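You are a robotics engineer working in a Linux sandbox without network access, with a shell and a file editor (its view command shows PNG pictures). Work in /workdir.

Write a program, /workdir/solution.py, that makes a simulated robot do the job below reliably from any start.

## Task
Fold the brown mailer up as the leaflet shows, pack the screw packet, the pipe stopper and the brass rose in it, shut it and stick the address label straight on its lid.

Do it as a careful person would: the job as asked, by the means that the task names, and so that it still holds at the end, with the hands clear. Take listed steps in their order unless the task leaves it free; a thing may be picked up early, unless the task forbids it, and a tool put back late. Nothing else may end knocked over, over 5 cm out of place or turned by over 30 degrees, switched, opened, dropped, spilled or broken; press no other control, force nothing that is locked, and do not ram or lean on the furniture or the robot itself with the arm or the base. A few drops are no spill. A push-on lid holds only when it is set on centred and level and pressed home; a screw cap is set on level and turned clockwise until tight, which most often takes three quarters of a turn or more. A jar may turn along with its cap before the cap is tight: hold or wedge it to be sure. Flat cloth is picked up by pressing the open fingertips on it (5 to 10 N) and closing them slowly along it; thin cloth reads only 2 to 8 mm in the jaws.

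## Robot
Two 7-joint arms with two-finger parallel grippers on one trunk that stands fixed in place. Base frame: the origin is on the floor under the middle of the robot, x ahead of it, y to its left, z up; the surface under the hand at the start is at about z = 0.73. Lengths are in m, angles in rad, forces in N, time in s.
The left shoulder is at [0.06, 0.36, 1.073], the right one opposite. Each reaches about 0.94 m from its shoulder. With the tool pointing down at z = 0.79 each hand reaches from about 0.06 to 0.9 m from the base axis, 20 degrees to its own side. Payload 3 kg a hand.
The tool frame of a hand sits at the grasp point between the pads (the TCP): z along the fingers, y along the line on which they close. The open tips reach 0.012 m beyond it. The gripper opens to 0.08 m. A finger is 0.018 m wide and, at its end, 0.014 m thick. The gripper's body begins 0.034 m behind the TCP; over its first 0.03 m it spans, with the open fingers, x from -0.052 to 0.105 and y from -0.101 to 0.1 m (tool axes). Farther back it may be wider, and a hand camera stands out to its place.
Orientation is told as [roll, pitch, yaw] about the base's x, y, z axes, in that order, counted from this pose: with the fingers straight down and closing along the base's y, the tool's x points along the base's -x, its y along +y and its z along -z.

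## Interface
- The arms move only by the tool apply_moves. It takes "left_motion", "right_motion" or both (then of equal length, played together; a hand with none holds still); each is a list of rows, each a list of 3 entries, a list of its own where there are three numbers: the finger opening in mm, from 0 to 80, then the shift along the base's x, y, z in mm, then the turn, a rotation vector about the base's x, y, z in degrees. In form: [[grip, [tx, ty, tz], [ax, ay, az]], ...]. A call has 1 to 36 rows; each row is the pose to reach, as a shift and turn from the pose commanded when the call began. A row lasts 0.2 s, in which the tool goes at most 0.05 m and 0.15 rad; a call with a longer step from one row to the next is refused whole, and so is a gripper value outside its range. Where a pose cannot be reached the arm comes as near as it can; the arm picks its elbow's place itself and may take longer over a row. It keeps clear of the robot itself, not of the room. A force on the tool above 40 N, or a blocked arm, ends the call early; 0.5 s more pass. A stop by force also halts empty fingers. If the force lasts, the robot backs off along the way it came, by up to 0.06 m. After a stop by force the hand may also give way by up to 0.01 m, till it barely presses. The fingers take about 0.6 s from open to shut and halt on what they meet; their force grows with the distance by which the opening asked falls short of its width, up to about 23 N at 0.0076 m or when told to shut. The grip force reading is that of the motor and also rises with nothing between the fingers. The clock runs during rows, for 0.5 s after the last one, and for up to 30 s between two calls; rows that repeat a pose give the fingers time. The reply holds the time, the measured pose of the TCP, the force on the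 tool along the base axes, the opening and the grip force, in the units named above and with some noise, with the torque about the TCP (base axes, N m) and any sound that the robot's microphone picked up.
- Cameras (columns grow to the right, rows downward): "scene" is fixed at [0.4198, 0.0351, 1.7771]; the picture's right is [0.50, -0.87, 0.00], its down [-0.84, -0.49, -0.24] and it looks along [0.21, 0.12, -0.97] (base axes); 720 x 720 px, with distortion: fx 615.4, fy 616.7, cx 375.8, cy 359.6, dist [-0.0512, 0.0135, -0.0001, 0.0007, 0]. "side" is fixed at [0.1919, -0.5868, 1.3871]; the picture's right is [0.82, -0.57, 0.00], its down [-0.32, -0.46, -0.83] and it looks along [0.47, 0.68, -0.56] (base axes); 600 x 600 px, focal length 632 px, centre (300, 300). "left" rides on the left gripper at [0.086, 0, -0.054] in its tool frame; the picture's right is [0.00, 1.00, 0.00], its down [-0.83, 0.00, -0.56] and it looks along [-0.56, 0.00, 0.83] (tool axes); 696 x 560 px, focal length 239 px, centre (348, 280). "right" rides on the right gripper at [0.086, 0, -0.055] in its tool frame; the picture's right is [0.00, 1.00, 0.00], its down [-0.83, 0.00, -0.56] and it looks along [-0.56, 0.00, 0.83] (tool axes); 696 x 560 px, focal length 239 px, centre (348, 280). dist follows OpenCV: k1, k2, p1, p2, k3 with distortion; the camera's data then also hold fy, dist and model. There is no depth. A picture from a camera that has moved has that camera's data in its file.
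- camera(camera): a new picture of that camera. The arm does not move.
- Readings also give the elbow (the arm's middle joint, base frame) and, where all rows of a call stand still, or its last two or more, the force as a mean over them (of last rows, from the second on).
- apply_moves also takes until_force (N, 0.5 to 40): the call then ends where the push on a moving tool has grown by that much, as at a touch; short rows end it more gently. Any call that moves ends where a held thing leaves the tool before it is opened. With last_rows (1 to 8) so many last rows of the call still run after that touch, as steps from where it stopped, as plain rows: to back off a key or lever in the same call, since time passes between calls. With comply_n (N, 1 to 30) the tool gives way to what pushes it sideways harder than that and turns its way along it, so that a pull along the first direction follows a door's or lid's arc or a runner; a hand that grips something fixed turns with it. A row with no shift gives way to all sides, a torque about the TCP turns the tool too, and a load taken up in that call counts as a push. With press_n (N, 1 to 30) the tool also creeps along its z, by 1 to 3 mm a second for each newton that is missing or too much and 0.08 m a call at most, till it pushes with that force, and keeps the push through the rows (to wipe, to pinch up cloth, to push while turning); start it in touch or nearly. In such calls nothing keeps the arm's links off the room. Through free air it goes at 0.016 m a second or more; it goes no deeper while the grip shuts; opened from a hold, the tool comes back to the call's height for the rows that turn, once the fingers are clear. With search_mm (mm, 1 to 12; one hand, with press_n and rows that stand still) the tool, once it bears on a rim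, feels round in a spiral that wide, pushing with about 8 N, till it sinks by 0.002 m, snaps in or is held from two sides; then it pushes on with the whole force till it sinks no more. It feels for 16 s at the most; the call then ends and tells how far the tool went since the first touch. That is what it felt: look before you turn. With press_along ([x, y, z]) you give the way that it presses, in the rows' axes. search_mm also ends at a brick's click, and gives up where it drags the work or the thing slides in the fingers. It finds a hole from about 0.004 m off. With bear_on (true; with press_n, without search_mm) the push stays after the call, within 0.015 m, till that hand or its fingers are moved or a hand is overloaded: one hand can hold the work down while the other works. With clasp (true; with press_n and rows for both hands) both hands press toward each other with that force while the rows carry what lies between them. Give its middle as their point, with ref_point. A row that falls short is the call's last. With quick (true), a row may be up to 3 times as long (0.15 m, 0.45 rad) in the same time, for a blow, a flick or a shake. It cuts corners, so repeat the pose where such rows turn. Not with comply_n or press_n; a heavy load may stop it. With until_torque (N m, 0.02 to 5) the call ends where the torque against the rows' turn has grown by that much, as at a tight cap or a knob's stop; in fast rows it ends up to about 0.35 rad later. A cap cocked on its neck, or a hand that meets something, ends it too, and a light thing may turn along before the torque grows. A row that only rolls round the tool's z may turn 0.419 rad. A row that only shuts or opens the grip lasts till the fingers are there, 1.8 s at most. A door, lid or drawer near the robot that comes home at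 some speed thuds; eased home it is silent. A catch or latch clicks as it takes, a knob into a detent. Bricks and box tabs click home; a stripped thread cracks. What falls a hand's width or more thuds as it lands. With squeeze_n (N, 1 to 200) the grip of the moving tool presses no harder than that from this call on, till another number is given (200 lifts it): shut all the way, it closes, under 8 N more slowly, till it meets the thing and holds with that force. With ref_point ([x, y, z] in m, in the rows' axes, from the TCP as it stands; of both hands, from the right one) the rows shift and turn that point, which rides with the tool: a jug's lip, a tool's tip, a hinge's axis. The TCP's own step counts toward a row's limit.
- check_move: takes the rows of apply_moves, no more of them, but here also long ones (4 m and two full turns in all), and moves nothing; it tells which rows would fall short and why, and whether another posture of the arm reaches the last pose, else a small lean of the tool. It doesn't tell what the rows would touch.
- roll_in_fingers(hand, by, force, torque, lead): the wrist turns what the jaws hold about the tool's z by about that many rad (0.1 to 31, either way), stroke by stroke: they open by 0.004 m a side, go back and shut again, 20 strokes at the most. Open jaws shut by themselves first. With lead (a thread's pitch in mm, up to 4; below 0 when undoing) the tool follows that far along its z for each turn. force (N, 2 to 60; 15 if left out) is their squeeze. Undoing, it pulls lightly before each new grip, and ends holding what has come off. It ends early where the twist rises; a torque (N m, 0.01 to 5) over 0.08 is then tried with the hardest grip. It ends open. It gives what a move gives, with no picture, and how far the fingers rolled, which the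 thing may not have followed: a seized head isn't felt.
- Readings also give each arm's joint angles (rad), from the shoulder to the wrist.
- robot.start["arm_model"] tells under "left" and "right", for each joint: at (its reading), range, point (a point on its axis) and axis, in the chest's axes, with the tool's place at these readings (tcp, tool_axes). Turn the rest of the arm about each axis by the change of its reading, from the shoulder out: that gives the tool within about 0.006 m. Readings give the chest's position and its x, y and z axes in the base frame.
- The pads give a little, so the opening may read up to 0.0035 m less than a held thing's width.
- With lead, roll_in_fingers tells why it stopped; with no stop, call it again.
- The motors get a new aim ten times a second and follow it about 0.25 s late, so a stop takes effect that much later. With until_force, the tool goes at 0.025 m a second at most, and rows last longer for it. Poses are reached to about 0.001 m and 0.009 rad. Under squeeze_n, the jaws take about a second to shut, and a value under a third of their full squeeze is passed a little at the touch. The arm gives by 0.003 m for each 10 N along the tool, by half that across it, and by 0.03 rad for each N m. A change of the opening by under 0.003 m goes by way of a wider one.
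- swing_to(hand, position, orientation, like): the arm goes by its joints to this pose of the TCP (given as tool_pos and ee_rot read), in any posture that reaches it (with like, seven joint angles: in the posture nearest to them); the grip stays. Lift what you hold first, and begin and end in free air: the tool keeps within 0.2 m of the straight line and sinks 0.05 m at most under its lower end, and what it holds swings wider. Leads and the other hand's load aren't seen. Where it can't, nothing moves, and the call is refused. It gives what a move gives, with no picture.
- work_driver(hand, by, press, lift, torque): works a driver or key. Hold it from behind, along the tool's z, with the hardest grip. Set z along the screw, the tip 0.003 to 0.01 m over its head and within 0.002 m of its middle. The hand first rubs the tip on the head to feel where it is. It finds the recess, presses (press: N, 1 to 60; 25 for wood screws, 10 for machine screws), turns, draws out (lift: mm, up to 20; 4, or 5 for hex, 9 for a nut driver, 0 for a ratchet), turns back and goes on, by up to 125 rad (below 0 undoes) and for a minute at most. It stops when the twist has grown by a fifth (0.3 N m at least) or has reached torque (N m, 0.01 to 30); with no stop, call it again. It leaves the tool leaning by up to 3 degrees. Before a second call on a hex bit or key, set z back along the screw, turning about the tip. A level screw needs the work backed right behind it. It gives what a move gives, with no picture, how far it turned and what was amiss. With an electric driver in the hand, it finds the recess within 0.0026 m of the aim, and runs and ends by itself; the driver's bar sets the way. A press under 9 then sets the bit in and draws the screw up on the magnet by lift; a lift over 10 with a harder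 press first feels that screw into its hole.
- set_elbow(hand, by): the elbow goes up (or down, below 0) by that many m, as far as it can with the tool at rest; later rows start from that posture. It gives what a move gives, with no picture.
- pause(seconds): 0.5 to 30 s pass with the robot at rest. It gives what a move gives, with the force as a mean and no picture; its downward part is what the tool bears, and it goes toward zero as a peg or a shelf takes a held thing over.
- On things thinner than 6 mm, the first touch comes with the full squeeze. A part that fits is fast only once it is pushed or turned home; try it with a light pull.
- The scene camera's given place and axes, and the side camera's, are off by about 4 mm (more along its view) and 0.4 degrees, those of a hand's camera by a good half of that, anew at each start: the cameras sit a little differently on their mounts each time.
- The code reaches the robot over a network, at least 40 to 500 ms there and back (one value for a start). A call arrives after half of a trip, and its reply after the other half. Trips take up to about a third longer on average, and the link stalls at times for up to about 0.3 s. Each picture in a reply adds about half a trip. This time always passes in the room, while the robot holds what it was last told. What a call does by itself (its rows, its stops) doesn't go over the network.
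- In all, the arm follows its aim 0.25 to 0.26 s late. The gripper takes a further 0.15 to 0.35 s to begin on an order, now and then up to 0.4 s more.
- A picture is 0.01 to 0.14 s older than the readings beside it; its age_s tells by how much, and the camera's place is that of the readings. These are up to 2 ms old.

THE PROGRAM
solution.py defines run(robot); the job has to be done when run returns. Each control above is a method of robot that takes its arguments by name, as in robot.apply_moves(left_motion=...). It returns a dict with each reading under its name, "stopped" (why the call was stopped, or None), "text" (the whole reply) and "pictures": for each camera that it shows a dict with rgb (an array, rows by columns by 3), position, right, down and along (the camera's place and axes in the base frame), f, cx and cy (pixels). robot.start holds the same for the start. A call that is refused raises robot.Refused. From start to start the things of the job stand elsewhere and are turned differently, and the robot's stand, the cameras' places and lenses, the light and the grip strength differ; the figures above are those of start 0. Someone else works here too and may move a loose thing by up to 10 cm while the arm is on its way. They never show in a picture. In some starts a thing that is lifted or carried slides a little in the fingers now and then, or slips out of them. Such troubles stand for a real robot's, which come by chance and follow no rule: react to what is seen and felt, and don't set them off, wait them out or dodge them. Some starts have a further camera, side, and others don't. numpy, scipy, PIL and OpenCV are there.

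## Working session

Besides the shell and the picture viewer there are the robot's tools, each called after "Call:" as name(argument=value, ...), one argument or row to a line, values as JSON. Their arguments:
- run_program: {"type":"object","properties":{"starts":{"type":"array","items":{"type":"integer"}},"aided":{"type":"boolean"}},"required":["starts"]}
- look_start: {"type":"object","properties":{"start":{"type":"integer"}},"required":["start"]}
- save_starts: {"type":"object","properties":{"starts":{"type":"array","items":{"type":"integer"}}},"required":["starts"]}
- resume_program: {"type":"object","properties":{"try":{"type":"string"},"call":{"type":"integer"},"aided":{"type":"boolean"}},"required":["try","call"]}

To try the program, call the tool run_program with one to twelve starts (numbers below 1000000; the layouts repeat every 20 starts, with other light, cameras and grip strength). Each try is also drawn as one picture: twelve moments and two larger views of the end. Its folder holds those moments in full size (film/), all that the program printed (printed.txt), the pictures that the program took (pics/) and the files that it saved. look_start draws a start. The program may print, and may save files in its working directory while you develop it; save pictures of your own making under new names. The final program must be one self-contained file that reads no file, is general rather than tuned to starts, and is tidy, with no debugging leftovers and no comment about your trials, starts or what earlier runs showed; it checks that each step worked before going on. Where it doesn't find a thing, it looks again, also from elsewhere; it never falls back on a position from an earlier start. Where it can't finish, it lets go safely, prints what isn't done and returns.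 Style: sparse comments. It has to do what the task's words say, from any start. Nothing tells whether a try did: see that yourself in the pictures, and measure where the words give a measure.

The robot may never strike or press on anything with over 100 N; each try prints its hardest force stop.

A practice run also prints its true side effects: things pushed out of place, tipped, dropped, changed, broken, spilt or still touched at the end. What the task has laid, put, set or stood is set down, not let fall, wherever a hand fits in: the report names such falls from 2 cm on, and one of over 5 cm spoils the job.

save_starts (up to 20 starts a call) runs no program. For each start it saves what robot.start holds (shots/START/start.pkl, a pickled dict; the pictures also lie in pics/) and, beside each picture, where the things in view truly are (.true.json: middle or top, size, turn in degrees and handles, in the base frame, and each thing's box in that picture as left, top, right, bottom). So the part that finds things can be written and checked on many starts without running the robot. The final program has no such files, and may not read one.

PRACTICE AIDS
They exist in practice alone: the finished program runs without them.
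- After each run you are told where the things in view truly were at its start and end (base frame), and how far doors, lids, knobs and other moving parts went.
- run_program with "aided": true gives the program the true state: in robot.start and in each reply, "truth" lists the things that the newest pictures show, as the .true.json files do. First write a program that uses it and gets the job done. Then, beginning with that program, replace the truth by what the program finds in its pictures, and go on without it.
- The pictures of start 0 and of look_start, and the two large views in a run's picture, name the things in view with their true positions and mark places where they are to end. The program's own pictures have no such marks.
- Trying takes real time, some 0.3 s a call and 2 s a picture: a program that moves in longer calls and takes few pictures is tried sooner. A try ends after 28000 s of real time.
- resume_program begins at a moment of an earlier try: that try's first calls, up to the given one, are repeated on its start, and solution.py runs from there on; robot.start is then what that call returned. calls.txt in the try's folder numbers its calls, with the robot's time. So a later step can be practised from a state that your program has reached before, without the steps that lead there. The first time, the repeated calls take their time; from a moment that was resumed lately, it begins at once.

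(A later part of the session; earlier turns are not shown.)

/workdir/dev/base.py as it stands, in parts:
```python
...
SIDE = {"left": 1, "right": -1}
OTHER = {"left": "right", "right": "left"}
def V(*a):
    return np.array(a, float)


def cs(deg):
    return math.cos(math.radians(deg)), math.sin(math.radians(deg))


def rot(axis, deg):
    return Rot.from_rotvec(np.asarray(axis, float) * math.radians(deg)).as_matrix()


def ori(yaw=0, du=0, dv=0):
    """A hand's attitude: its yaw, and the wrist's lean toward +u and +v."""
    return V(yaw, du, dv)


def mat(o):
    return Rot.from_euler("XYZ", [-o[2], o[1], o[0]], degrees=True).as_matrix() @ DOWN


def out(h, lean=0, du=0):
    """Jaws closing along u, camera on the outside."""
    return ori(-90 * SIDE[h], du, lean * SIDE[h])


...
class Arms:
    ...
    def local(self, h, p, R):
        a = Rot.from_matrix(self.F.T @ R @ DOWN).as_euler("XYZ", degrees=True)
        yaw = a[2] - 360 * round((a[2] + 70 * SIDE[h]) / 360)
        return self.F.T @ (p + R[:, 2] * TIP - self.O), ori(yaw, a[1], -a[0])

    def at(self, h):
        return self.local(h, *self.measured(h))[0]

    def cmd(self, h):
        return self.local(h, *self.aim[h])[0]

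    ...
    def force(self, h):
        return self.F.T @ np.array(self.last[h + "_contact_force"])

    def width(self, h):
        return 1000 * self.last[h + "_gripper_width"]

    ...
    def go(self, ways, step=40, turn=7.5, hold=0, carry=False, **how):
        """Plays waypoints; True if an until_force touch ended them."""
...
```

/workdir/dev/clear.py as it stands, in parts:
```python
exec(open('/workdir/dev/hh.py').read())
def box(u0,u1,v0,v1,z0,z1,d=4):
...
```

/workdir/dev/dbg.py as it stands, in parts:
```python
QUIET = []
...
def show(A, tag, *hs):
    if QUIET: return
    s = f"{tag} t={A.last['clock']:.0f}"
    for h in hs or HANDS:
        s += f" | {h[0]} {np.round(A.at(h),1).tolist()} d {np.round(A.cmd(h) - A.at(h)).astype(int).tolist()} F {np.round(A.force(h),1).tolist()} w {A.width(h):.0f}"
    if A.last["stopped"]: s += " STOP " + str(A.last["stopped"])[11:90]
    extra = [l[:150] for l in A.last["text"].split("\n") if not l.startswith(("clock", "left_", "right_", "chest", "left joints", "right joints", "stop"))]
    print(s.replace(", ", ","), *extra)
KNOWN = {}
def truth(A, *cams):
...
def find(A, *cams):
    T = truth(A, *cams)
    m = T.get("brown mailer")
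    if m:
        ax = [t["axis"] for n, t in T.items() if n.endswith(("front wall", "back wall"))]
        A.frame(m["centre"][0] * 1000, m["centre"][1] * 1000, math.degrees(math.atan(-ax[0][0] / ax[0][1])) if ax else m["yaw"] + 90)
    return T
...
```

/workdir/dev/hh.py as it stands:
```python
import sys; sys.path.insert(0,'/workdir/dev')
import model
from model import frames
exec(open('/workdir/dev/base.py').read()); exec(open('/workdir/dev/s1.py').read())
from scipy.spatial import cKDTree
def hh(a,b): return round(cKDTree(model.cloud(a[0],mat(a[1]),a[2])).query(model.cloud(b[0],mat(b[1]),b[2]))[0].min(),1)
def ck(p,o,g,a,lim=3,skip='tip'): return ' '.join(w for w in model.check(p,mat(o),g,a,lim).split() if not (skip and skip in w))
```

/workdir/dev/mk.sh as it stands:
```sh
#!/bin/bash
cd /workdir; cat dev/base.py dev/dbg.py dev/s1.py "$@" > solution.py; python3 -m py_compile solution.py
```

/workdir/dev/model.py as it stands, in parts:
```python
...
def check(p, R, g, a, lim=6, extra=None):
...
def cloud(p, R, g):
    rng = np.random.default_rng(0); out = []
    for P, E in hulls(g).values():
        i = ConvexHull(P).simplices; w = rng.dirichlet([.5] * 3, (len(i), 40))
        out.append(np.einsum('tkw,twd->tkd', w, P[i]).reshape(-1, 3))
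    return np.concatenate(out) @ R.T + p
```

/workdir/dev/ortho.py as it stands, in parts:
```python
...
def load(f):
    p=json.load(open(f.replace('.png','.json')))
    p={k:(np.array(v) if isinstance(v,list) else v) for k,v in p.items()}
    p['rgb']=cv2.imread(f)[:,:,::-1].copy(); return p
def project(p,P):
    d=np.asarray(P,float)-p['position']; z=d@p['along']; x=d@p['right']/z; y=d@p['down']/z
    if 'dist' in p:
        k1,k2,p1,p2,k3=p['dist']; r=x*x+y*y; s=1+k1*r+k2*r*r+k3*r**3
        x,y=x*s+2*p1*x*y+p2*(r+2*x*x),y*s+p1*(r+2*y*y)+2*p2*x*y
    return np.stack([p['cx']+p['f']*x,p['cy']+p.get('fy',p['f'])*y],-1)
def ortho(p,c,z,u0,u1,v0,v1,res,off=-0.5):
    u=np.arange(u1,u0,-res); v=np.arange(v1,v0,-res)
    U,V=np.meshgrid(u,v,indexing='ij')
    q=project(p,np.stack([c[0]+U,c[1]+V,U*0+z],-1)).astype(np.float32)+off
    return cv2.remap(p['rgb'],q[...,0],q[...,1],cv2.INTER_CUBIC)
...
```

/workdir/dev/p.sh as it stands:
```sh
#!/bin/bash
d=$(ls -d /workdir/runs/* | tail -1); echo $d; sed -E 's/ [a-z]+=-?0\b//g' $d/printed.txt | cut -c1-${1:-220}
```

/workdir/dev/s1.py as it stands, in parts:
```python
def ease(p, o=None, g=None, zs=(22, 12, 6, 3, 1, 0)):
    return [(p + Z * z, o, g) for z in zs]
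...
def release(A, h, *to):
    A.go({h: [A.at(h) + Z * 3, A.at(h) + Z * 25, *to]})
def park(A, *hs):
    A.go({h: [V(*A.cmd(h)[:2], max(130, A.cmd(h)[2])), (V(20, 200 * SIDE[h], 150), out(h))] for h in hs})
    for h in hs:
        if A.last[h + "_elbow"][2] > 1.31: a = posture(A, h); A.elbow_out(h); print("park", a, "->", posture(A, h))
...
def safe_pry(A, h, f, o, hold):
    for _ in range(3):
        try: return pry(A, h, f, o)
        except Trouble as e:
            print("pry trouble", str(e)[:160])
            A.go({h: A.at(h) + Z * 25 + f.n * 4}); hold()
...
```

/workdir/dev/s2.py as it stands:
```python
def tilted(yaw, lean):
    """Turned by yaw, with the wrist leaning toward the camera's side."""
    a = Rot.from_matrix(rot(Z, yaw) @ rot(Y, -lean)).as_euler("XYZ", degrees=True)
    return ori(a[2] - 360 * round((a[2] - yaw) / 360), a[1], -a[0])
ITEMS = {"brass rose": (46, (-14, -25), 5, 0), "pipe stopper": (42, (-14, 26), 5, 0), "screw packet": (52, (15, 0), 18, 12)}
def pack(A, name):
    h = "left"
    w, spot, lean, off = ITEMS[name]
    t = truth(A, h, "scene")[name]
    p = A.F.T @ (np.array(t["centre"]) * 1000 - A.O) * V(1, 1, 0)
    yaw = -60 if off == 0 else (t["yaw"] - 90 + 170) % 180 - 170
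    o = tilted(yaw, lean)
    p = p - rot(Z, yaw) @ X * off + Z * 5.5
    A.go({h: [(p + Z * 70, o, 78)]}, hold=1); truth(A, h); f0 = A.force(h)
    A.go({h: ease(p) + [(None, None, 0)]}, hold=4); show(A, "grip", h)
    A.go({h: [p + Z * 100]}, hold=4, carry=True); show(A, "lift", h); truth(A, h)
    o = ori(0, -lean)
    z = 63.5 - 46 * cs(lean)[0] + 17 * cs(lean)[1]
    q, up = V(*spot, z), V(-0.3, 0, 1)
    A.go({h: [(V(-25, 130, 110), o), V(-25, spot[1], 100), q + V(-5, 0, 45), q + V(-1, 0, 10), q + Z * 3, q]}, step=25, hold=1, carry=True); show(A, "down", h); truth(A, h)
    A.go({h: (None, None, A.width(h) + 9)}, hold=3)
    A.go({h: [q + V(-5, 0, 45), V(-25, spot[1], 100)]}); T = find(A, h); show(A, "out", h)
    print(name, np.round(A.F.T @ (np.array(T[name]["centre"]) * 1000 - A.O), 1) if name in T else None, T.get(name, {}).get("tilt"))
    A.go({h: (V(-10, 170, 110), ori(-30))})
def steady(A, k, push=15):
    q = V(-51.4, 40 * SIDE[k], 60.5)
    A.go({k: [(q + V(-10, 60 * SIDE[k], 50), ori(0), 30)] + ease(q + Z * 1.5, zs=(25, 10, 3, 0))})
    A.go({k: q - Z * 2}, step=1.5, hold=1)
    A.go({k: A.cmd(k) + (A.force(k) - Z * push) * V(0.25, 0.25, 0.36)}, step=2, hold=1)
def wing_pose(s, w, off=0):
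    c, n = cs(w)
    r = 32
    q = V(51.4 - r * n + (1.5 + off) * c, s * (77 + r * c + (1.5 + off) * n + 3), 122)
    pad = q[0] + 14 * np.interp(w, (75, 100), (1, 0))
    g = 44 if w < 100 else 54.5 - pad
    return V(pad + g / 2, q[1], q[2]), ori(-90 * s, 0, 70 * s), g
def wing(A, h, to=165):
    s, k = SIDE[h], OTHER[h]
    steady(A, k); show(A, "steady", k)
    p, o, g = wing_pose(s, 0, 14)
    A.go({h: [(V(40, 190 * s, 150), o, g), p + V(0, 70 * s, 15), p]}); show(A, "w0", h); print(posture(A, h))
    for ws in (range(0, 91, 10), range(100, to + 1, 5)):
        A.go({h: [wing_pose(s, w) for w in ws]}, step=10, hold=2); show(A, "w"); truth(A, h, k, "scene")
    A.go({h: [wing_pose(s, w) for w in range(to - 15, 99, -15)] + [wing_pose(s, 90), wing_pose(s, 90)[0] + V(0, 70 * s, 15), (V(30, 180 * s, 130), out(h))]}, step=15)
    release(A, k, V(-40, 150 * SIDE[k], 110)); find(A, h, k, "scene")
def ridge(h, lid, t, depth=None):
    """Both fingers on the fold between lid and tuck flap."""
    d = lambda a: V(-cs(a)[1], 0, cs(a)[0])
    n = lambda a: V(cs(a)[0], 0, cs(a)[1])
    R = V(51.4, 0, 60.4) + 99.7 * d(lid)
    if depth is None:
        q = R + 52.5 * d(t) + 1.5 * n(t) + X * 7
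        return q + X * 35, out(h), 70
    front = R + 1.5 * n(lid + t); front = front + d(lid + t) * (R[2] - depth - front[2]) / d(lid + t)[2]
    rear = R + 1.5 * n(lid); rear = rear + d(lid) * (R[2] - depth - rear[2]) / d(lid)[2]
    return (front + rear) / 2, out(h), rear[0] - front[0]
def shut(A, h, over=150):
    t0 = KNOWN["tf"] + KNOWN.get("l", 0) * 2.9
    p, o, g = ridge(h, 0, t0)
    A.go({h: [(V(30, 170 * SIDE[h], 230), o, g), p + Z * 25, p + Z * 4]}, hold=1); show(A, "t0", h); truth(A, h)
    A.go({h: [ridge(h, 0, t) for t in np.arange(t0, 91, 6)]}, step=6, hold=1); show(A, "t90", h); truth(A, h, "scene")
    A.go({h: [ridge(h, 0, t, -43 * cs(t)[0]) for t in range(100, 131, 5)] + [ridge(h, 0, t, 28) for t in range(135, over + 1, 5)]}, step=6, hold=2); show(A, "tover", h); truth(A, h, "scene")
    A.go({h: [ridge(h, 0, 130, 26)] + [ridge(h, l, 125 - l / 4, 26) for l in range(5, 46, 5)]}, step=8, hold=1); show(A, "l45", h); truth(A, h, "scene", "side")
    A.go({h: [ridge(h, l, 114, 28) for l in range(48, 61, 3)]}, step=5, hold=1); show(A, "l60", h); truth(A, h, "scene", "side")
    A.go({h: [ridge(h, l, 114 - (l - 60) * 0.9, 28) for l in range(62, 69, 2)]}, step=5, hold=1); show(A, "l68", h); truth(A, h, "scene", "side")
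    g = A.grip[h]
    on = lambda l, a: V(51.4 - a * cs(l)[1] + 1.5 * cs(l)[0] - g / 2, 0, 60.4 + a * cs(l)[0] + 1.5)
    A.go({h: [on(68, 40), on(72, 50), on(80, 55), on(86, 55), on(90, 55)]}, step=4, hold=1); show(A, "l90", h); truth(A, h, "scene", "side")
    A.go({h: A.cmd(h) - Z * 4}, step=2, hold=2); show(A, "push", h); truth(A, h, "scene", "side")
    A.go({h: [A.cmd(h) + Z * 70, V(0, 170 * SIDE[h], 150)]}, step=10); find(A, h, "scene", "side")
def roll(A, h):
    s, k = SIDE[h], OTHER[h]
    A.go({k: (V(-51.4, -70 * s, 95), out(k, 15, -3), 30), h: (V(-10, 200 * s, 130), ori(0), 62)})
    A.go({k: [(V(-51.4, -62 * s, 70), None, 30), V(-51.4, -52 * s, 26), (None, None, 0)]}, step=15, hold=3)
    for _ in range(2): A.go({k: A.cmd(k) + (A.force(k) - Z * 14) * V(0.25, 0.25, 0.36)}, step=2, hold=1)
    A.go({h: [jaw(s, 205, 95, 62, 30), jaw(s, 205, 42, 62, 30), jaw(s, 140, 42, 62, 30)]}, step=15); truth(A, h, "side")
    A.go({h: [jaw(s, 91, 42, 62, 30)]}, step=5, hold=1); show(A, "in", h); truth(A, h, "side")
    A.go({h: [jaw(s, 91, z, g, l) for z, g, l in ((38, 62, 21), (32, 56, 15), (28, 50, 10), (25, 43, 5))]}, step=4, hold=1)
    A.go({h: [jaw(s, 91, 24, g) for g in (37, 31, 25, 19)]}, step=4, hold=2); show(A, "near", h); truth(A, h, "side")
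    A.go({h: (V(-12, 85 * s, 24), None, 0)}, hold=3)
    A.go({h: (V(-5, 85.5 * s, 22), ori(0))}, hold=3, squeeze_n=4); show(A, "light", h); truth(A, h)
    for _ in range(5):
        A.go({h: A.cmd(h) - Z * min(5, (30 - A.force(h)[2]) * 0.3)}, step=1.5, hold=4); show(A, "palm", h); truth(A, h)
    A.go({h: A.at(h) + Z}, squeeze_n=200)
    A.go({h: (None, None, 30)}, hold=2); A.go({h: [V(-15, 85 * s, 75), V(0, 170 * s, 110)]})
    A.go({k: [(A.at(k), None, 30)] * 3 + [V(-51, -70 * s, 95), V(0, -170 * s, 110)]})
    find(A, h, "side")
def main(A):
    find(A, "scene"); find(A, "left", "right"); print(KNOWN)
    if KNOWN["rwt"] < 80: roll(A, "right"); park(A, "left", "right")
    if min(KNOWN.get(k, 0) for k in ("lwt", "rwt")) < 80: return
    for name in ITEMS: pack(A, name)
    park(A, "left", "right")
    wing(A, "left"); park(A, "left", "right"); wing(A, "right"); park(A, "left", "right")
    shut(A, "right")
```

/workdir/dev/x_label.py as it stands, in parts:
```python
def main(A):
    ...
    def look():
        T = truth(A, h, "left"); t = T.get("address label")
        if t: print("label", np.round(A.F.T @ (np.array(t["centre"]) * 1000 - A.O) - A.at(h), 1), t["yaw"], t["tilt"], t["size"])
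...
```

View /workdir/dev/a.png

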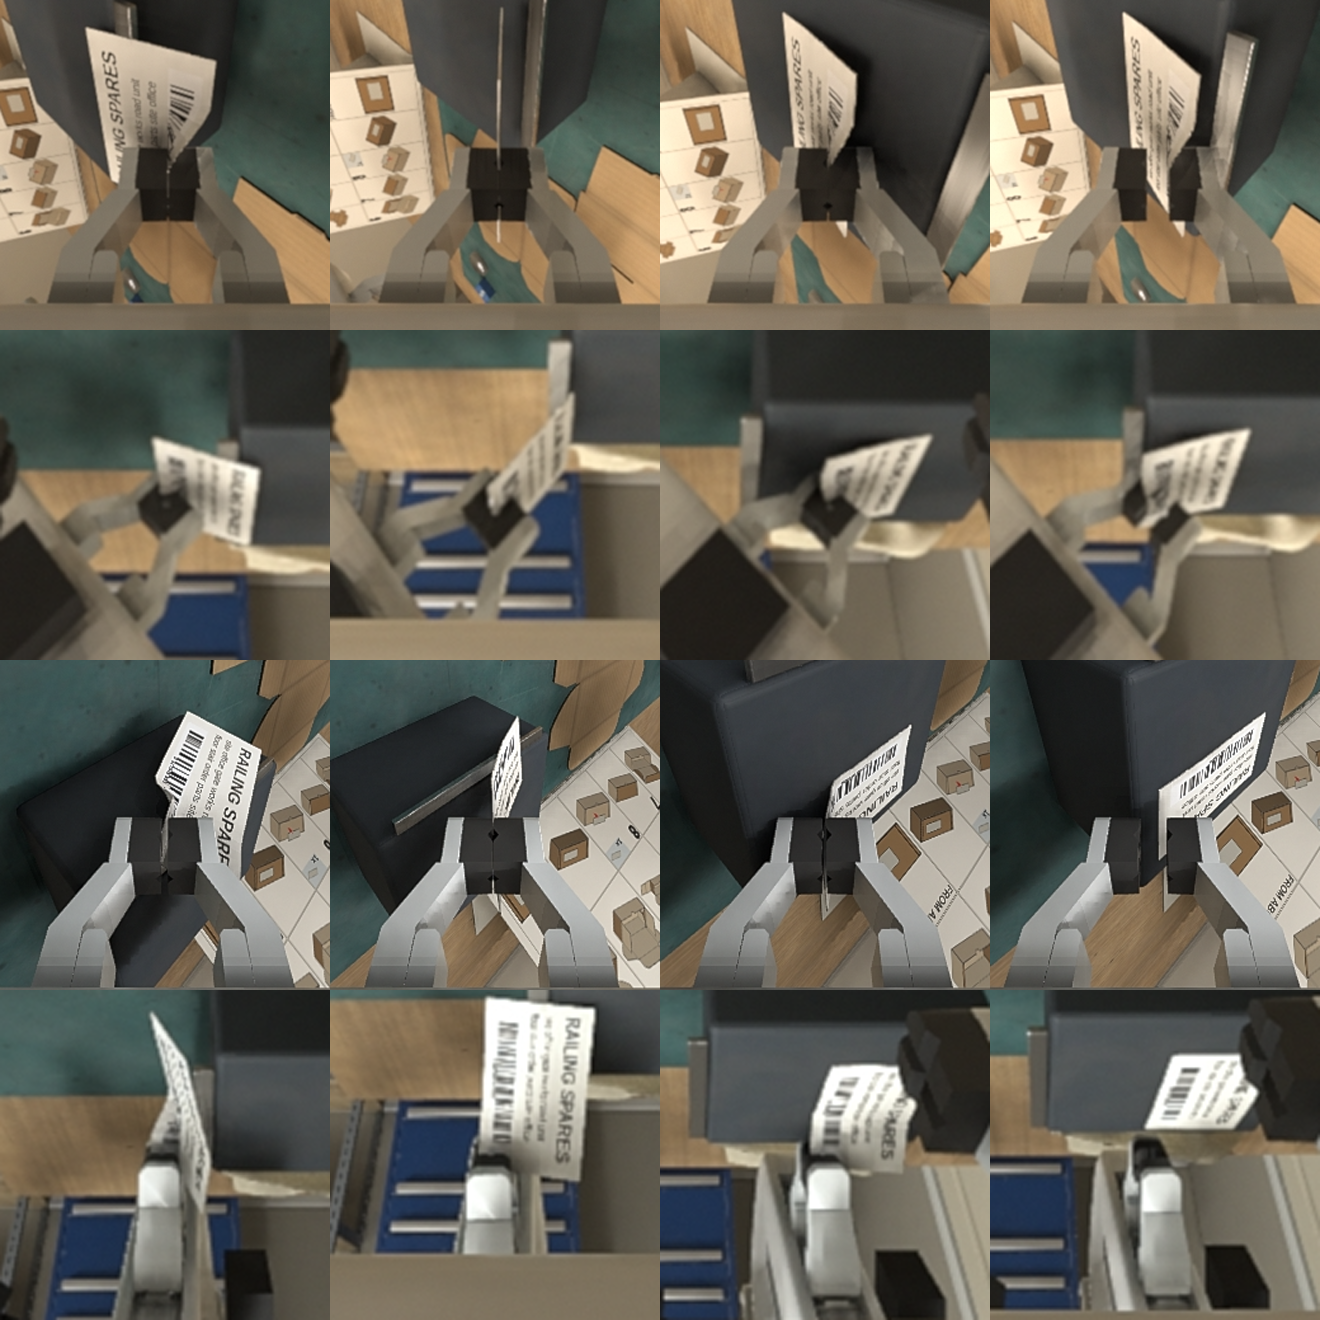

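```bash
cd /workdir; python3 - <<'E'
s=open('dev/s2.py').read()
a=s.index("def pack("); b=s.index("def steady(")
s=s[:a]+'''def pack(A, name, T):
    h = "left"
    w, spot, lean, off = ITEMS[name]
    for z in (95, 0):
        t = T[name]
        p = A.F.T @ (np.array(t["centre"]) * 1000 - A.O) * V(1, 1, 0)
        yaw = -60 if off == 0 else (t["yaw"] - 90 + 170) % 180 - 170
        o = tilted(yaw, lean)
        p = p - rot(Z, yaw) @ X * off + Z * 5.5
        if z: A.go({h: [(p + Z * z, o, 78)]}, hold=1); T.update(truth(A, h))
    A.go({h: [(p + Z * 45, o)] + ease(p) + [(None, None, 0)]}, hold=1); show(A, "grip", h)
    o = ori(0, -lean)
    z = 63.5 - 46 * cs(lean)[0] + 17 * cs(lean)[1]
    q = V(*spot, z)
    A.go({h: [p + Z * 70, (V(-25, 130, 110), o), V(-25, spot[1], 100), q + V(-5, 0, 45), q + V(-1, 0, 10), q + Z * 3, q]}, step=35, hold=1, carry=True); show(A, "down", h)
    A.go({h: [(None, None, A.width(h) + 9)] * 2 + [q + V(-5, 0, 45), V(-25, spot[1], 100), (V(-10, 170, 110), ori(-30))]})
'''+s[b:]
s=s.replace("return V(pad + g / 2, q[1], q[2]), ori(-90 * s, 0, 70 * s), g","return V(pad + g / 2, q[1], q[2]), ori(-90 * s, 0, s * np.interp(w, (0, 45, 90, 130), (38, 48, 60, 70))), g").replace("+ 3), 122)","+ 3), 126)")
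a=s.index("def wing(A"); b=s.index("def ridge(")
s=s[:a]+'''def wing(A, h, to=165):
    s, k = SIDE[h], OTHER[h]
    steady(A, k, 18)
    p, o, g = wing_pose(s, 0, 14)
    A.go({h: [(p + V(0, 35 * s, 55), o, g), p]})
    A.go({h: [wing_pose(s, w) for w in range(0, to + 1, 11)]}, step=10, hold=1); show(A, "w")
    A.go({h: [wing_pose(s, w) for w in (140, 115, 90)] + [wing_pose(s, 90)[0] + V(0, 15 * s, 5), (V(40, 150 * s, 165), out(h, 20))]}, step=20)
    release(A, k, V(-50, 130 * SIDE[k], 110)); find(A, h)
'''+s[b:]
s=s.replace(', "scene", "side")\n    A.go({h: [ridge',')\n    A.go({h: [ridge').replace('truth(A, h, "scene")','truth(A, h)').replace('truth(A, h, "scene", "side")','truth(A, h, "left")')
s=s.replace('show(A, "near", h); truth(A, h, "side")','').replace('show(A, "in", h); truth(A, h, "side")','').replace('show(A, "light", h); truth(A, h)','').replace('step=15); truth(A, h, "side")','step=15)')
s=s.replace('''    for _ in range(5):
        A.go({h: A.cmd(h) - Z * min(5, (30 - A.force(h)[2]) * 0.3)}, step=1.5, hold=4); show(A, "palm", h); truth(A, h)''','''    for _ in range(3):
        A.go({h: A.cmd(h) - Z * min(5.5, (29 - A.force(h)[2]) * 0.3)}, step=1.5, hold=2); show(A, "palm", h)''')
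a=s.index("def main(")
s=s[:a]+'''def label(A, T):
    h, k, lean = "right", "left", 45
    t = T["address label"]
    L = A.F.T @ (np.array(t["centre"]) * 1000 - A.O)
    yaw = t["yaw"] + 90 - math.degrees(math.atan2(A.F[1, 0], A.F[0, 0]))
    R = rot(Z, yaw) @ mat(out(h, 0, -35))
    p, o = L - rot(Z, yaw) @ X * 13, A.local(h, A.O, A.F @ R)[1]
    A.go({h: [(p - R[:, 2] * 50 + Z * 30, o, 30), p - R[:, 2] * 45, p - R[:, 2] * 8, p]}, hold=1)
    A.go({h: (None, None, 0)}, hold=2, squeeze_n=5)
    def look(*c):
        t = truth(A, *c).get("address label")
        if t: print("label", np.round(A.F.T @ (np.array(t["centre"]) * 1000 - A.O), 1), t["yaw"], t["tilt"])
    c, n = cs(lean)
    q = V(22 - 35 * n, -22, 62 + 35 * c)
    A.go({h: [p + Z * 10, p + Z * 45, (q + Z * 30, out(h, 0, -lean)), q + Z * 8]}, step=20, hold=1, carry=True); look(h)
    A.go({h: [q, V(-7, -22, 81), V(-10, -22, 74.5)]}, step=3, hold=1); show(A, "laid", h)
    o = out(k, 42)
    r = V(24, 12, 62 + 9 * cs(42)[1])
    A.go({k: [(r + V(0, 60, 45), o, 0), r + V(0, 8, 12), r + Z * 3]}, hold=1); look(k)
    A.go({k: r - Z * 4}, step=2, hold=2); show(A, "press")
    A.go({h: [(None, None, 9)] * 3 + [V(-25, -22, 75), V(-45, -22, 85)]}, step=4, squeeze_n=200); show(A, "off"); look(k, h)
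    A.go({h: [V(-60, -60, 120), (V(0, -180, 130), out(h))], k: [r + Z * 5, r + V(0, 5, 20), (V(10, 10, 80), out(k))]}); look(k)
    for u in (11, -11):
        way = []
        for v in (9, -7, -22, -37, -53): way += [V(u, v, 68), V(u, v, 62), V(u, v, 58.5), V(u, v, 58.5), V(u, v, 68)]
        A.go({k: way[:4]}); show(A, "stamp", k); A.go({k: way[4:]})
    A.go({k: V(0, 40, 140)}, hold=1); look(k)
def main(A):
    T = find(A, "scene"); print(KNOWN)
    if KNOWN["rwt"] < 80: roll(A, "right"); park(A, "left", "right")
    if min(KNOWN.get(k, 0) for k in ("lwt", "rwt")) < 80: return
    for name in ITEMS: pack(A, name, T)
    park(A, "left", "right")
    wing(A, "left"); park(A, "left", "right"); wing(A, "right"); park(A, "left", "right")
    shut(A, "right")
    label(A, T); park(A, "left", "right"); find(A, "scene", "side")
'''
open('dev/s2.py','w').write(s)
exec(open('/workdir/dev/hh.py').read()); exec(s)
a=dict(front=90,back=90,tuck=28)
for n in "LR": a.update({"fear"+n:90,"bear"+n:90,"outer"+n:90,"top"+n:90,"inner"+n:90})
feed=np.array([(u,v,z) for u in range(20,177,3) for v in range(-340,-224,3) for z in (20,35,50,65,75) if u>45 or (z==75 and v<-245)],float)
for w in (0,22,45,66,90,110,130,150,165):
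    p,o,g=wing_pose(-1,w); print(w,p.round(),model.check(p,mat(o),g,dict(a,wingR=w),8,{'feed':feed}))
Rt=(V(-10,-22,74.5),out("right",0,-45),0)
for lean in (35,42,50):
    Lf=(V(24,12,62+9*cs(lean)[1]),out("left",lean),0); print(lean,hh(Rt,Lf),ck(*Lf,dict(a,lid=90,tuck=90,wingL=90,wingR=90),8,None))
print(ck(*Rt,dict(a,lid=90,tuck=90,wingL=90,wingR=90),8,None))
E
dev/mk.sh dev/s2.py
```

```text
0 [  89. -112.  126.] f+up/wingR:-1.2 f+tip/wingR:-0.9
22 [  77. -110.  126.] f+tip/wingR:-0.7 f+up/wingR:2.9
45 [  66. -104.  126.] f+tip/wingR:-1.2 f+up/wingR:5.1 cam/feed:5.2
66 [ 59. -94. 126.] f+tip/wingR:-1.8 cam/feed:4.7 f+up/wingR:7.5
90 [ 47. -82. 126.] f+tip/wingR:-1.2 cam/feed:6.1
110 [ 38. -70. 126.] f+tip/wingR:-0.0 f-tip/wingR:1.8 f-tip/lid:1.8 f-up/wingR:3.8 f-up/lid:3.8
130 [ 40. -61. 126.] f+tip/wingR:0.3 f-tip/lid:1.8 f-tip/wingR:1.8 f-up/lid:3.8 f-up/wingR:3.8 f+up/wingR:7.7
150 [ 44. -53. 126.] f+tip/wingR:0.1 f-tip/lid:1.4 f-tip/wingR:1.4 f-up/lid:3.4 f-up/wingR:3.4 f+up/wingR:5.8
165 [ 48. -49. 126.] f+tip/wingR:0.2 f-tip/lid:1.7 f-tip/wingR:2.5 f-up/lid:3.7 f-up/wingR:3.7 f+up/wingR:4.2 body/lid:7.0
35 0.9 f-tip/lid:0.3 f+tip/lid:0.3
42 0.9 f-tip/lid:0.1 f+tip/lid:0.1
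50 6.7 f-tip/lid:-0.1 f+tip/lid:-0.1 f-up/lid:7.7 f+up/lid:7.7
f+tip/lid:2.4
```

```bash
cd /workdir; python3 - <<'E'
exec(open('/workdir/dev/hh.py').read()); exec(open('/workdir/dev/s2.py').read())
res=[]
for vr in (-22,-32):
  Rt=(V(-10,vr,74.5),out("right",0,-45),0); T=cKDTree(model.cloud(Rt[0],mat(Rt[1]),0))
  for yaw in (-90,-110,-135,-160):
    for du,dv in ((0,30),(15,30),(0,42),(20,20),(30,15),(30,30),(15,42)):
        o=ori(yaw,du,dv); R=mat(o)
        cs_=np.array([R@V(x,y,0) for x in (-9,9) for y in (-14,14)]); low=cs_[:,2].min(); c=cs_[cs_[:,2]<low+1].mean(0)
        p=V(16,6,62)-c
        res.append((round(T.query(model.cloud(p,R,0))[0].min(),1),vr,yaw,du,dv,p.round().tolist()))
for vr in (-22,-32):
    for r in sorted([r for r in res if r[1]==vr])[::-1][:9]: print(r)
print([r for r in res if r[2]==-90 and r[3]==0])
E
```

```text
(np.float64(15.5), -22, -110, 15, 42, [26.0, -6.0, 69.0])
(np.float64(12.4), -22, -135, 30, 30, [19.0, -9.0, 69.0])
(np.float64(10.3), -22, -135, 15, 42, [19.0, -7.0, 72.0])
(np.float64(9.0), -22, -90, 30, 30, [4.0, 2.0, 73.0])
(np.float64(8.8), -22, -160, 30, 30, [13.0, -7.0, 72.0])
(np.float64(8.7), -22, -110, 30, 30, [2.0, 7.0, 71.0])
(np.float64(7.0), -22, -110, 0, 42, [26.0, -4.0, 71.0])
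(np.float64(4.6), -22, -135, 0, 42, [20.0, -6.0, 73.0])
(np.float64(3.8), -22, -160, 15, 42, [12.0, -5.0, 74.0])
(np.float64(22.4), -32, -110, 15, 42, [26.0, -6.0, 69.0])
(np.float64(17.4), -32, -135, 15, 42, [19.0, -7.0, 72.0])
(np.float64(16.8), -32, -135, 30, 30, [19.0, -9.0, 69.0])
(np.float64(16.3), -32, -110, 30, 30, [2.0, 7.0, 71.0])
(np.float64(16.0), -32, -110, 0, 42, [26.0, -4.0, 71.0])
(np.float64(14.7), -32, -90, 30, 30, [4.0, 2.0, 73.0])
(np.float64(13.2), -32, -135, 0, 42, [20.0, -6.0, 73.0])
(np.float64(10.7), -32, -160, 30, 30, [13.0, -7.0, 72.0])
(np.float64(9.0), -32, -90, 15, 42, [2.0, 2.0, 71.0])
[(np.float64(0.5), -22, -90, 0, 30, [16.0, -2.0, 66.0]), (np.float64(1.2), -22, -90, 0, 42, [16.0, -1.0, 68.0]), (np.float64(0.7), -32, -90, 0, 30, [16.0, -2.0, 66.0]), (np.float64(0.4), -32, -90, 0, 42, [16.0, -1.0, 68.0])]
```

```bash
cd /workdir; python3 - <<'E'
s=open('dev/s2.py').read()
s=s.replace("""    o = out(k, 42)
    r = V(24, 12, 62 + 9 * cs(42)[1])
    A.go({k: [(r + V(0, 60, 45), o, 0), r + V(0, 8, 12), r + Z * 3]}, hold=1); look(k)""","""    o = tilted(-112, 44)
    r = V(22, 5, 62) - mat(o)[:, 0] * 9
    A.go({k: [(r + V(20, 60, 45), o, 0), r + V(3, 8, 12), r + Z * 3]}, hold=1); look(k)""")
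s=s.replace("p, o = L - rot(Z, yaw) @ X * 13,","p, o = L - rot(Z, yaw) @ V(13, 6, 0),").replace("q = V(22 - 35 * n, -22,","q = V(22 - 35 * n, -28,").replace("V(-7, -22, 81), V(-10, -22, 74.5)","V(-7, -28, 81), V(-10, -28, 74.5)").replace("V(-25, -22, 75), V(-45, -22, 85)","V(-25, -28, 75), V(-45, -28, 85)")
open('dev/s2.py','w').write(s)
exec(open('/workdir/dev/hh.py').read()); exec(s)
o = tilted(-112, 44); r = V(22, 5, 62) - mat(o)[:, 0] * 9
print(o,r,hh((V(-10,-28,74.5),out("right",0,-45),0),(r,o,0)),hh((V(-10,-28,74.5),out("right",0,-45),0),(r+V(3,8,12),o,0)))
E
dev/mk.sh dev/s2.py
```

```text
[-106.20556284   15.08333053   41.84034447] [19.57477511 -1.00264224 68.25192533] 20.0 23.7
```

Call:
resume_program(
  try="062_start8",
  call=315,
  aided=true,
)

```text
start 8: the program ran to its end; ended at 665 s after 66 calls; force stops 1, the hardest at 41 N; side effects: parcel lid is still touched; parcel flap is still touched; picture: runs/067_start8/film.png
truly, at the start (base frame, m): brown mailer middle [0.438, -0.04, 0.743], turned -90.0 degrees; screw packet middle [0.523, 0.224, 0.75], turned -109.0 degrees; brown mailer inside top [0.442, -0.04, 0.745], turned -90.0 degrees; pipe stopper middle [0.415, 0.3, 0.75], turned -7.0 degrees; brass rose middle [0.649, 0.3, 0.75], turned -109.0 degrees; address label middle [0.493, -0.34, 0.817], turned -90.0 degrees; brown mailer left inner wall middle [0.438, 0.143, 0.743], turned to -0.0 degrees (shut 90.0, open 0.0); brown mailer right lid wing middle [0.599, -0.138, 0.743], turned to 0.0 degrees (shut 90.0, open 0.0); brown mailer left wall top middle [0.438, 0.111, 0.743], turned to -0.0 degrees (shut 90.0, open 0.0); brown mailer right back ear middle [0.518, -0.147, 0.743], turned to 0.0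 degrees (shut 90.0, open 0.0); label feeder middle [0.554, -0.34, 0.779], turned -90.0 degrees; brown mailer left outer wall middle [0.438, 0.078, 0.743], turned to 0.0 degrees (shut 90.0, open 0.0); brown mailer lid middle [0.598, -0.04, 0.743], turned to -0.0 degrees (shut 90.0, open 0.0); brown mailer tuck flap middle [0.674, -0.04, 0.743], turned to -0.0 degrees (shut 90.0, open 0.0); brown mailer left back ear middle [0.518, 0.068, 0.743], turned to 0.0 degrees (shut 90.0, open 0.0); brown mailer back wall middle [0.519, -0.04, 0.743], turned to -0.0 degrees (shut 90.0, open 0.0)
truly, at the end (base frame, m): brown mailer middle [0.431, -0.038, 0.743], turned -84.0 degrees; screw packet middle [0.459, -0.034, 0.753], turned -84.0 degrees; brown mailer inside top [0.435, -0.038, 0.745], turned -84.0 degrees; pipe stopper middle [0.4, 0.306, 0.75], turned -5.0 degrees; brass rose middle [0.42, -0.065, 0.753], turned -43.0 degrees; address label middle [0.493, -0.34, 0.817], turned -90.0 degrees; brown mailer tuck flap middle [0.449, -0.036, 0.906], turned to 77.2 degrees (shut 90.0, open 0.0); brown mailer lid middle [0.477, -0.033, 0.852], turned to 2.5 degrees (shut 90.0, open 0.0); brown mailer left lid wing middle [0.448, 0.042, 0.851], turned to 87.4 degrees (shut 90.0, open 0.0); brown mailer right lid wing middle [0.464, -0.113, 0.851], turned to 86.9 degrees (shut 90.0, open 0.0); brown mailer back wall middle [0.481, -0.033, 0.773], turned to 91.3 degrees (shut 90.0, open 0.0); brown mailer left wall top middle [0.422, 0.047, 0.803], turned to 88.7 degrees (shut 90.0, open 0.0); brown mailer right wall top middle [0.44, -0.123, 0.803], turned to 90.3 degrees (shut 90.0, open 0.0); brown mailer front wall middle [0.376, -0.044, 0.773], turned to 83.5 degrees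 (shut 90.0, open 0.0); brown mailer left inner wall middle [0.422, 0.043, 0.774], turned to 90.6 degrees (shut 90.0, open 0.0); brown mailer right inner wall middle [0.439, -0.119, 0.774], turned to 89.0 degrees (shut 90.0, open 0.0)
truly, parts that move: brown mailer left inner wall turns from 90 (shut) to 0 (open) degrees: -0 at the start, -0 to 90.6 on the way, 90.6 at the end; brown mailer right lid wing turns from 90 (shut) to 0 (open) degrees: 0 at the start, 0 to 160.8 on the way, 86.9 at the end; brown mailer left wall top turns from 90 (shut) to 0 (open) degrees: -0 at the start, -0 to 89.2 on the way, 88.7 at the end; brown mailer right back ear turns from 90 (shut) to 0 (open) degrees: 0 at the start, 0 to 89.7 on the way, 89.5 at the end; brown mailer left outer wall turns from 90 (shut) to 0 (open) degrees: 0 at the start, 0 to 89.5 on the way, 89.5 at the end; brown mailer lid turns from 90 (shut) to 0 (open) degrees: -0 at the start, -2.7 to 2.6 on the way, 2.5 at the end; brown mailer tuck flap turns from 90 (shut) to 0 (open) degrees: -0 at the start, -0 to 77.4 on the way, 77.2 at the end; brown mailer left back ear turns from 90 (shut) to 0 (open) degrees: 0 at the start, 0 to 89.5 on the way, 89.4 at the end
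   T: lbe=89 liw=90 low=90 lwt=89 rbe=85 riw=63 row=51 rwt=52 box [448,-40,1] y0 t0
{'lbe': 89, 'liw': 90, 'low': 90, 'lwt': 89, 'rbe': 85, 'riw': 63, 'row': 51, 'rwt': 52}
palm t=534 | r [-4.4,-84.8,18.3] d [-1,-1,-2] F [-2.2,-1.2,7.0] w 10 heard: click
palm t=536 | r [-4.1,-85.0,16.2] d [-1,0,-5] F [-1.5,0.6,14.1] w 10
palm t=538 | r [-4.0,-84.9,15.7] d [-1,-1,-9] F [-1.2,-4.3,27.8] w 10
   T: rbe=89 rfe=89 riw=88 row=90 rwt=91 box [2,0,1] y1 t0
   T: bw=88 fw=87 tf=28 box [0,0,1] y1 t0
grip t=558 | l [204.0,336.9,5.9] d [1,0,0] F [-0.1,0.5,0.2] w 45
down t=564 | l [-14.0,-24.6,18.7] d [0,0,0] F [0.4,-0.0,-0.2] w 45
   T: box [0,0,1] y1 t0
grip t=573 | l [-31.6,336.1,17.4] d [2,4,-12] F [-7.8,-4.9,33.7] w 0
down t=578 | l [-15.0,26.0,19.9] d [1,0,-1] F [-0.4,-0.2,0.1] w 0
   T: box [0,0,1] y1 t0
grip t=588 | l [64.9,267.5,6.6] d [1,-1,-1] F [-0.4,1.1,-0.1] w 51
down t=592 | l [13.8,0.6,25.9] d [1,-1,-1] F [-0.5,-0.8,-0.8] w 51
w t=613 | l [46.7,49.2,126.8] d [1,0,-1] F [0.6,2.4,-0.1] w 15 | r [-50.1,-39.5,59.8] d [-1,-1,-5] F [-1.4,-3.8,16.9] w 30
   T: fw=84 llw=88 tf=22 box [4,-4,1] y-2 t0
park e1.33 q-0.8,0.8,-0.6 -> e1.25 q-1.2,1.1,-0.4
w t=639 | l [-52.0,39.8,58.6] d [1,0,-6] F [-0.8,3.9,16.9] w 30 | r [48.8,-49.0,125.6] d [-1,0,0] F [0.3,-2.4,1.0] w 14
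   T: lfe=89 rlw=87 box [7,9,1] y6 t0
park e1.34 q-0.8,0.8,-0.8 -> e1.24 q-1.2,1.1,-0.6
t0 t=652 | r [72.9,1.2,213.7] d [2,-1,0] F [0.3,0.1,0.4] w 70
   T: bw=91 tf=12 box [0,0,1] y6 t0
t90 t=656 | r [41.6,-0.2,163.6] d [-1,0,0] F [0.1,0.2,0.0] w 70
   T: tf=25 box [0,0,1] y6 t0
tover t=660 | r [43.8,0.3,136.0] d [-1,0,-4] F [1.5,-0.4,8.7] w 38
   T: l=-3 tf=72 box [0,0,4] y6 t3
{'lbe': 89, 'liw': 90, 'low': 90, 'lwt': 89, 'rbe': 89, 'riw': 88, 'row': 90, 'rwt': 91, 'rfe': 89, 'bw': 91, 'fw': 84, 'tf': 72, 'llw': 88, 'lfe': 89, 'rlw': 87, 'l': -3}
TROUBLE stopped in row 12 (right hand): the force on the tool passed its limit at 41 N (the readings are from after the stop); the commanded pose is now the measured one
ABORT t=664 | l [20.3,199.8,149.4] d [0,0,0] F [-0.1,0.2,0.2] w 30 | r [-4.3,0.4,125.5] d [0,0,-1] F [1.2,-0.2,4.9] w 42 STOP row 12 (right hand): the force on the tool passed its limit at 41 N (the readin
   T: l=2 tf=77 box [-30,0,1] y6 t0
```

```bash
cd /workdir; dev/p.sh | head -30
```

```text
/workdir/runs/067_start8
   T: lbe=89 liw=90 low=90 lwt=89 rbe=85 riw=63 row=51 rwt=52 box [448,-40,1] y0 t0
{'lbe': 89, 'liw': 90, 'low': 90, 'lwt': 89, 'rbe': 85, 'riw': 63, 'row': 51, 'rwt': 52}
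palm t=534 | r [-4.4,-84.8,18.3] d [-1,-1,-2] F [-2.2,-1.2,7.0] w 10 heard: click
palm t=536 | r [-4.1,-85.0,16.2] d [-1,0,-5] F [-1.5,0.6,14.1] w 10
palm t=538 | r [-4.0,-84.9,15.7] d [-1,-1,-9] F [-1.2,-4.3,27.8] w 10
   T: rbe=89 rfe=89 riw=88 row=90 rwt=91 box [2,0,1] y1 t0
   T: bw=88 fw=87 tf=28 box [0,0,1] y1 t0
grip t=558 | l [204.0,336.9,5.9] d [1,0,0] F [-0.1,0.5,0.2] w 45
down t=564 | l [-14.0,-24.6,18.7] d [0,0,0] F [0.4,-0.0,-0.2] w 45
   T: box [0,0,1] y1 t0
grip t=573 | l [-31.6,336.1,17.4] d [2,4,-12] F [-7.8,-4.9,33.7] w 0
down t=578 | l [-15.0,26.0,19.9] d [1,0,-1] F [-0.4,-0.2,0.1] w 0
   T: box [0,0,1] y1 t0
grip t=588 | l [64.9,267.5,6.6] d [1,-1,-1] F [-0.4,1.1,-0.1] w 51
down t=592 | l [13.8,0.6,25.9] d [1,-1,-1] F [-0.5,-0.8,-0.8] w 51
w t=613 | l [46.7,49.2,126.8] d [1,0,-1] F [0.6,2.4,-0.1] w 15 | r [-50.1,-39.5,59.8] d [-1,-1,-5] F [-1.4,-3.8,16.9] w 30
   T: fw=84 llw=88 tf=22 box [4,-4,1] y-2 t0
park e1.33 q-0.8,0.8,-0.6 -> e1.25 q-1.2,1.1,-0.4
w t=639 | l [-52.0,39.8,58.6] d [1,0,-6] F [-0.8,3.9,16.9] w 30 | r [48.8,-49.0,125.6] d [-1,0,0] F [0.3,-2.4,1.0] w 14
   T: lfe=89 rlw=87 box [7,9,1] y6 t0
park e1.34 q-0.8,0.8,-0.8 -> e1.24 q-1.2,1.1,-0.6
t0 t=652 | r [72.9,1.2,213.7] d [2,-1,0] F [0.3,0.1,0.4] w 70
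   T: bw=91 tf=12 box [0,0,1] y6 t0
t90 t=656 | r [41.6,-0.2,163.6] d [-1,0,0] F [0.1,0.2,0.0] w 70
   T: tf=25 box [0,0,1] y6 t0
tover t=660 | r [43.8,0.3,136.0] d [-1,0,-4] F [1.5,-0.4,8.7] w 38
   T: l=-3 tf=72 box [0,0,4] y6 t3
{'lbe': 89, 'liw': 90, 'low': 90, 'lwt': 89, 'rbe': 89, 'riw': 88, 'row': 90, 'rwt': 91, 'rfe': 89, 'bw': 91, 'fw': 84, 'tf': 72, 'llw': 88, 'lfe': 89, 'rlw': 87, 'l': -3}
TROUBLE stopped in row 12 (right hand): the force on the tool passed its limit at 41 N (the readings are from after the stop); the commanded pose is now the measured one
```

```bash
cd /workdir; python3 - <<'E'
import sys,glob; sys.path.insert(0,'dev')
import cv2, numpy as np, ortho
out=[]
for name,P in (('stop',[0.415,0.3,0.75]),('rose',[0.649,0.3,0.75]),('pk',[0.523,0.224,0.75])):
    c=[]
    for f in glob.glob('runs/06[57]_start8/pics/*_left.png')+glob.glob('runs/062_start8/pics/*_left.png'):
        p=ortho.load(f); d=np.array(P)-p['position']; q=ortho.project(p,P)
        if d@p['along']>0.03 and 30<q[0]<660 and 30<q[1]<440: c.append((np.linalg.norm(d),d[2]/np.linalg.norm(d),f,q))
    c.sort(key=lambda x:x[0])
    pick=[c[0],max(c[:25],key=lambda x:x[1]),c[3],c[6]]
    row=[]
    for d,e,f,q in pick:
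        p=ortho.load(f); h=int(239*0.04/d*1.3); q=q.astype(int)
        im=cv2.copyMakeBorder(p['rgb'],300,300,300,300,0)[q[1]+300-h:q[1]+300+h,q[0]+300-h:q[0]+300+h]
        row.append(cv2.resize(im,(280,280),interpolation=cv2.INTER_CUBIC))
    out.append(np.hstack(row))
cv2.imwrite('dev/a.png',np.vstack(out)[:,:,::-1])
E
```

```text
(no output)
```

View /workdir/dev/a.png

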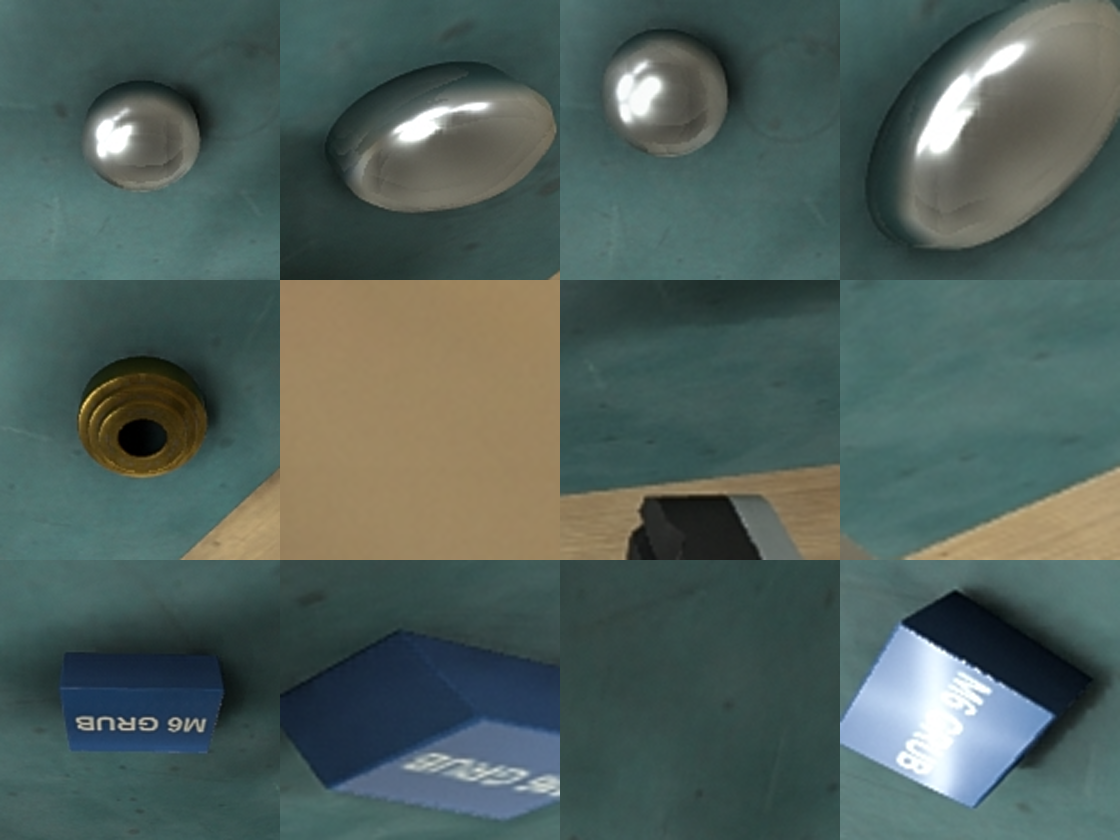

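```bash
cd /workdir
cat > dev/x_grasp.py <<'E'
def main(A):
    T = find(A, "scene"); h = "left"
    QUIET.append(1)
    def where(name):
        T.update(truth(A, h)); return A.F.T @ (np.array(T[name]["centre"]) * 1000 - A.O) * V(1, 1, 0)
    for name, z in (("pipe stopper", 5.5), ("pipe stopper", 2.5)):
        p = where(name) if name not in T else A.F.T @ (np.array(T[name]["centre"]) * 1000 - A.O) * V(1, 1, 0)
        A.go({h: [(p + Z * 100, tilted(-60, 5 if z > 3 else 0), 78)]}, hold=1); q = where(name)
        A.go({h: [q + Z * 45] + ease(q + Z * z)}, hold=1); r = where(name)
        print(name, z, (q - p).round(), (r - p).round(), "z", A.at(h)[2].round(1), A.force(h).round(1))
        A.go({h: (None, None, 0)}, hold=1); print(" shut z", A.at(h)[2].round(1), A.force(h).round(1), round(A.width(h), 1), (where(name) - p).round())
        A.go({h: A.cmd(h) + Z * 40}, hold=2); print(" lift", round(A.width(h), 1))
        A.go({h: ease(q + Z * (z + 1 if A.width(h) > 5 else 30)) + [(None, None, 78), q + Z * 60]}, hold=1); where(name)
E
dev/mk.sh dev/s2.py dev/x_grasp.py
```

```text
(no output)
```

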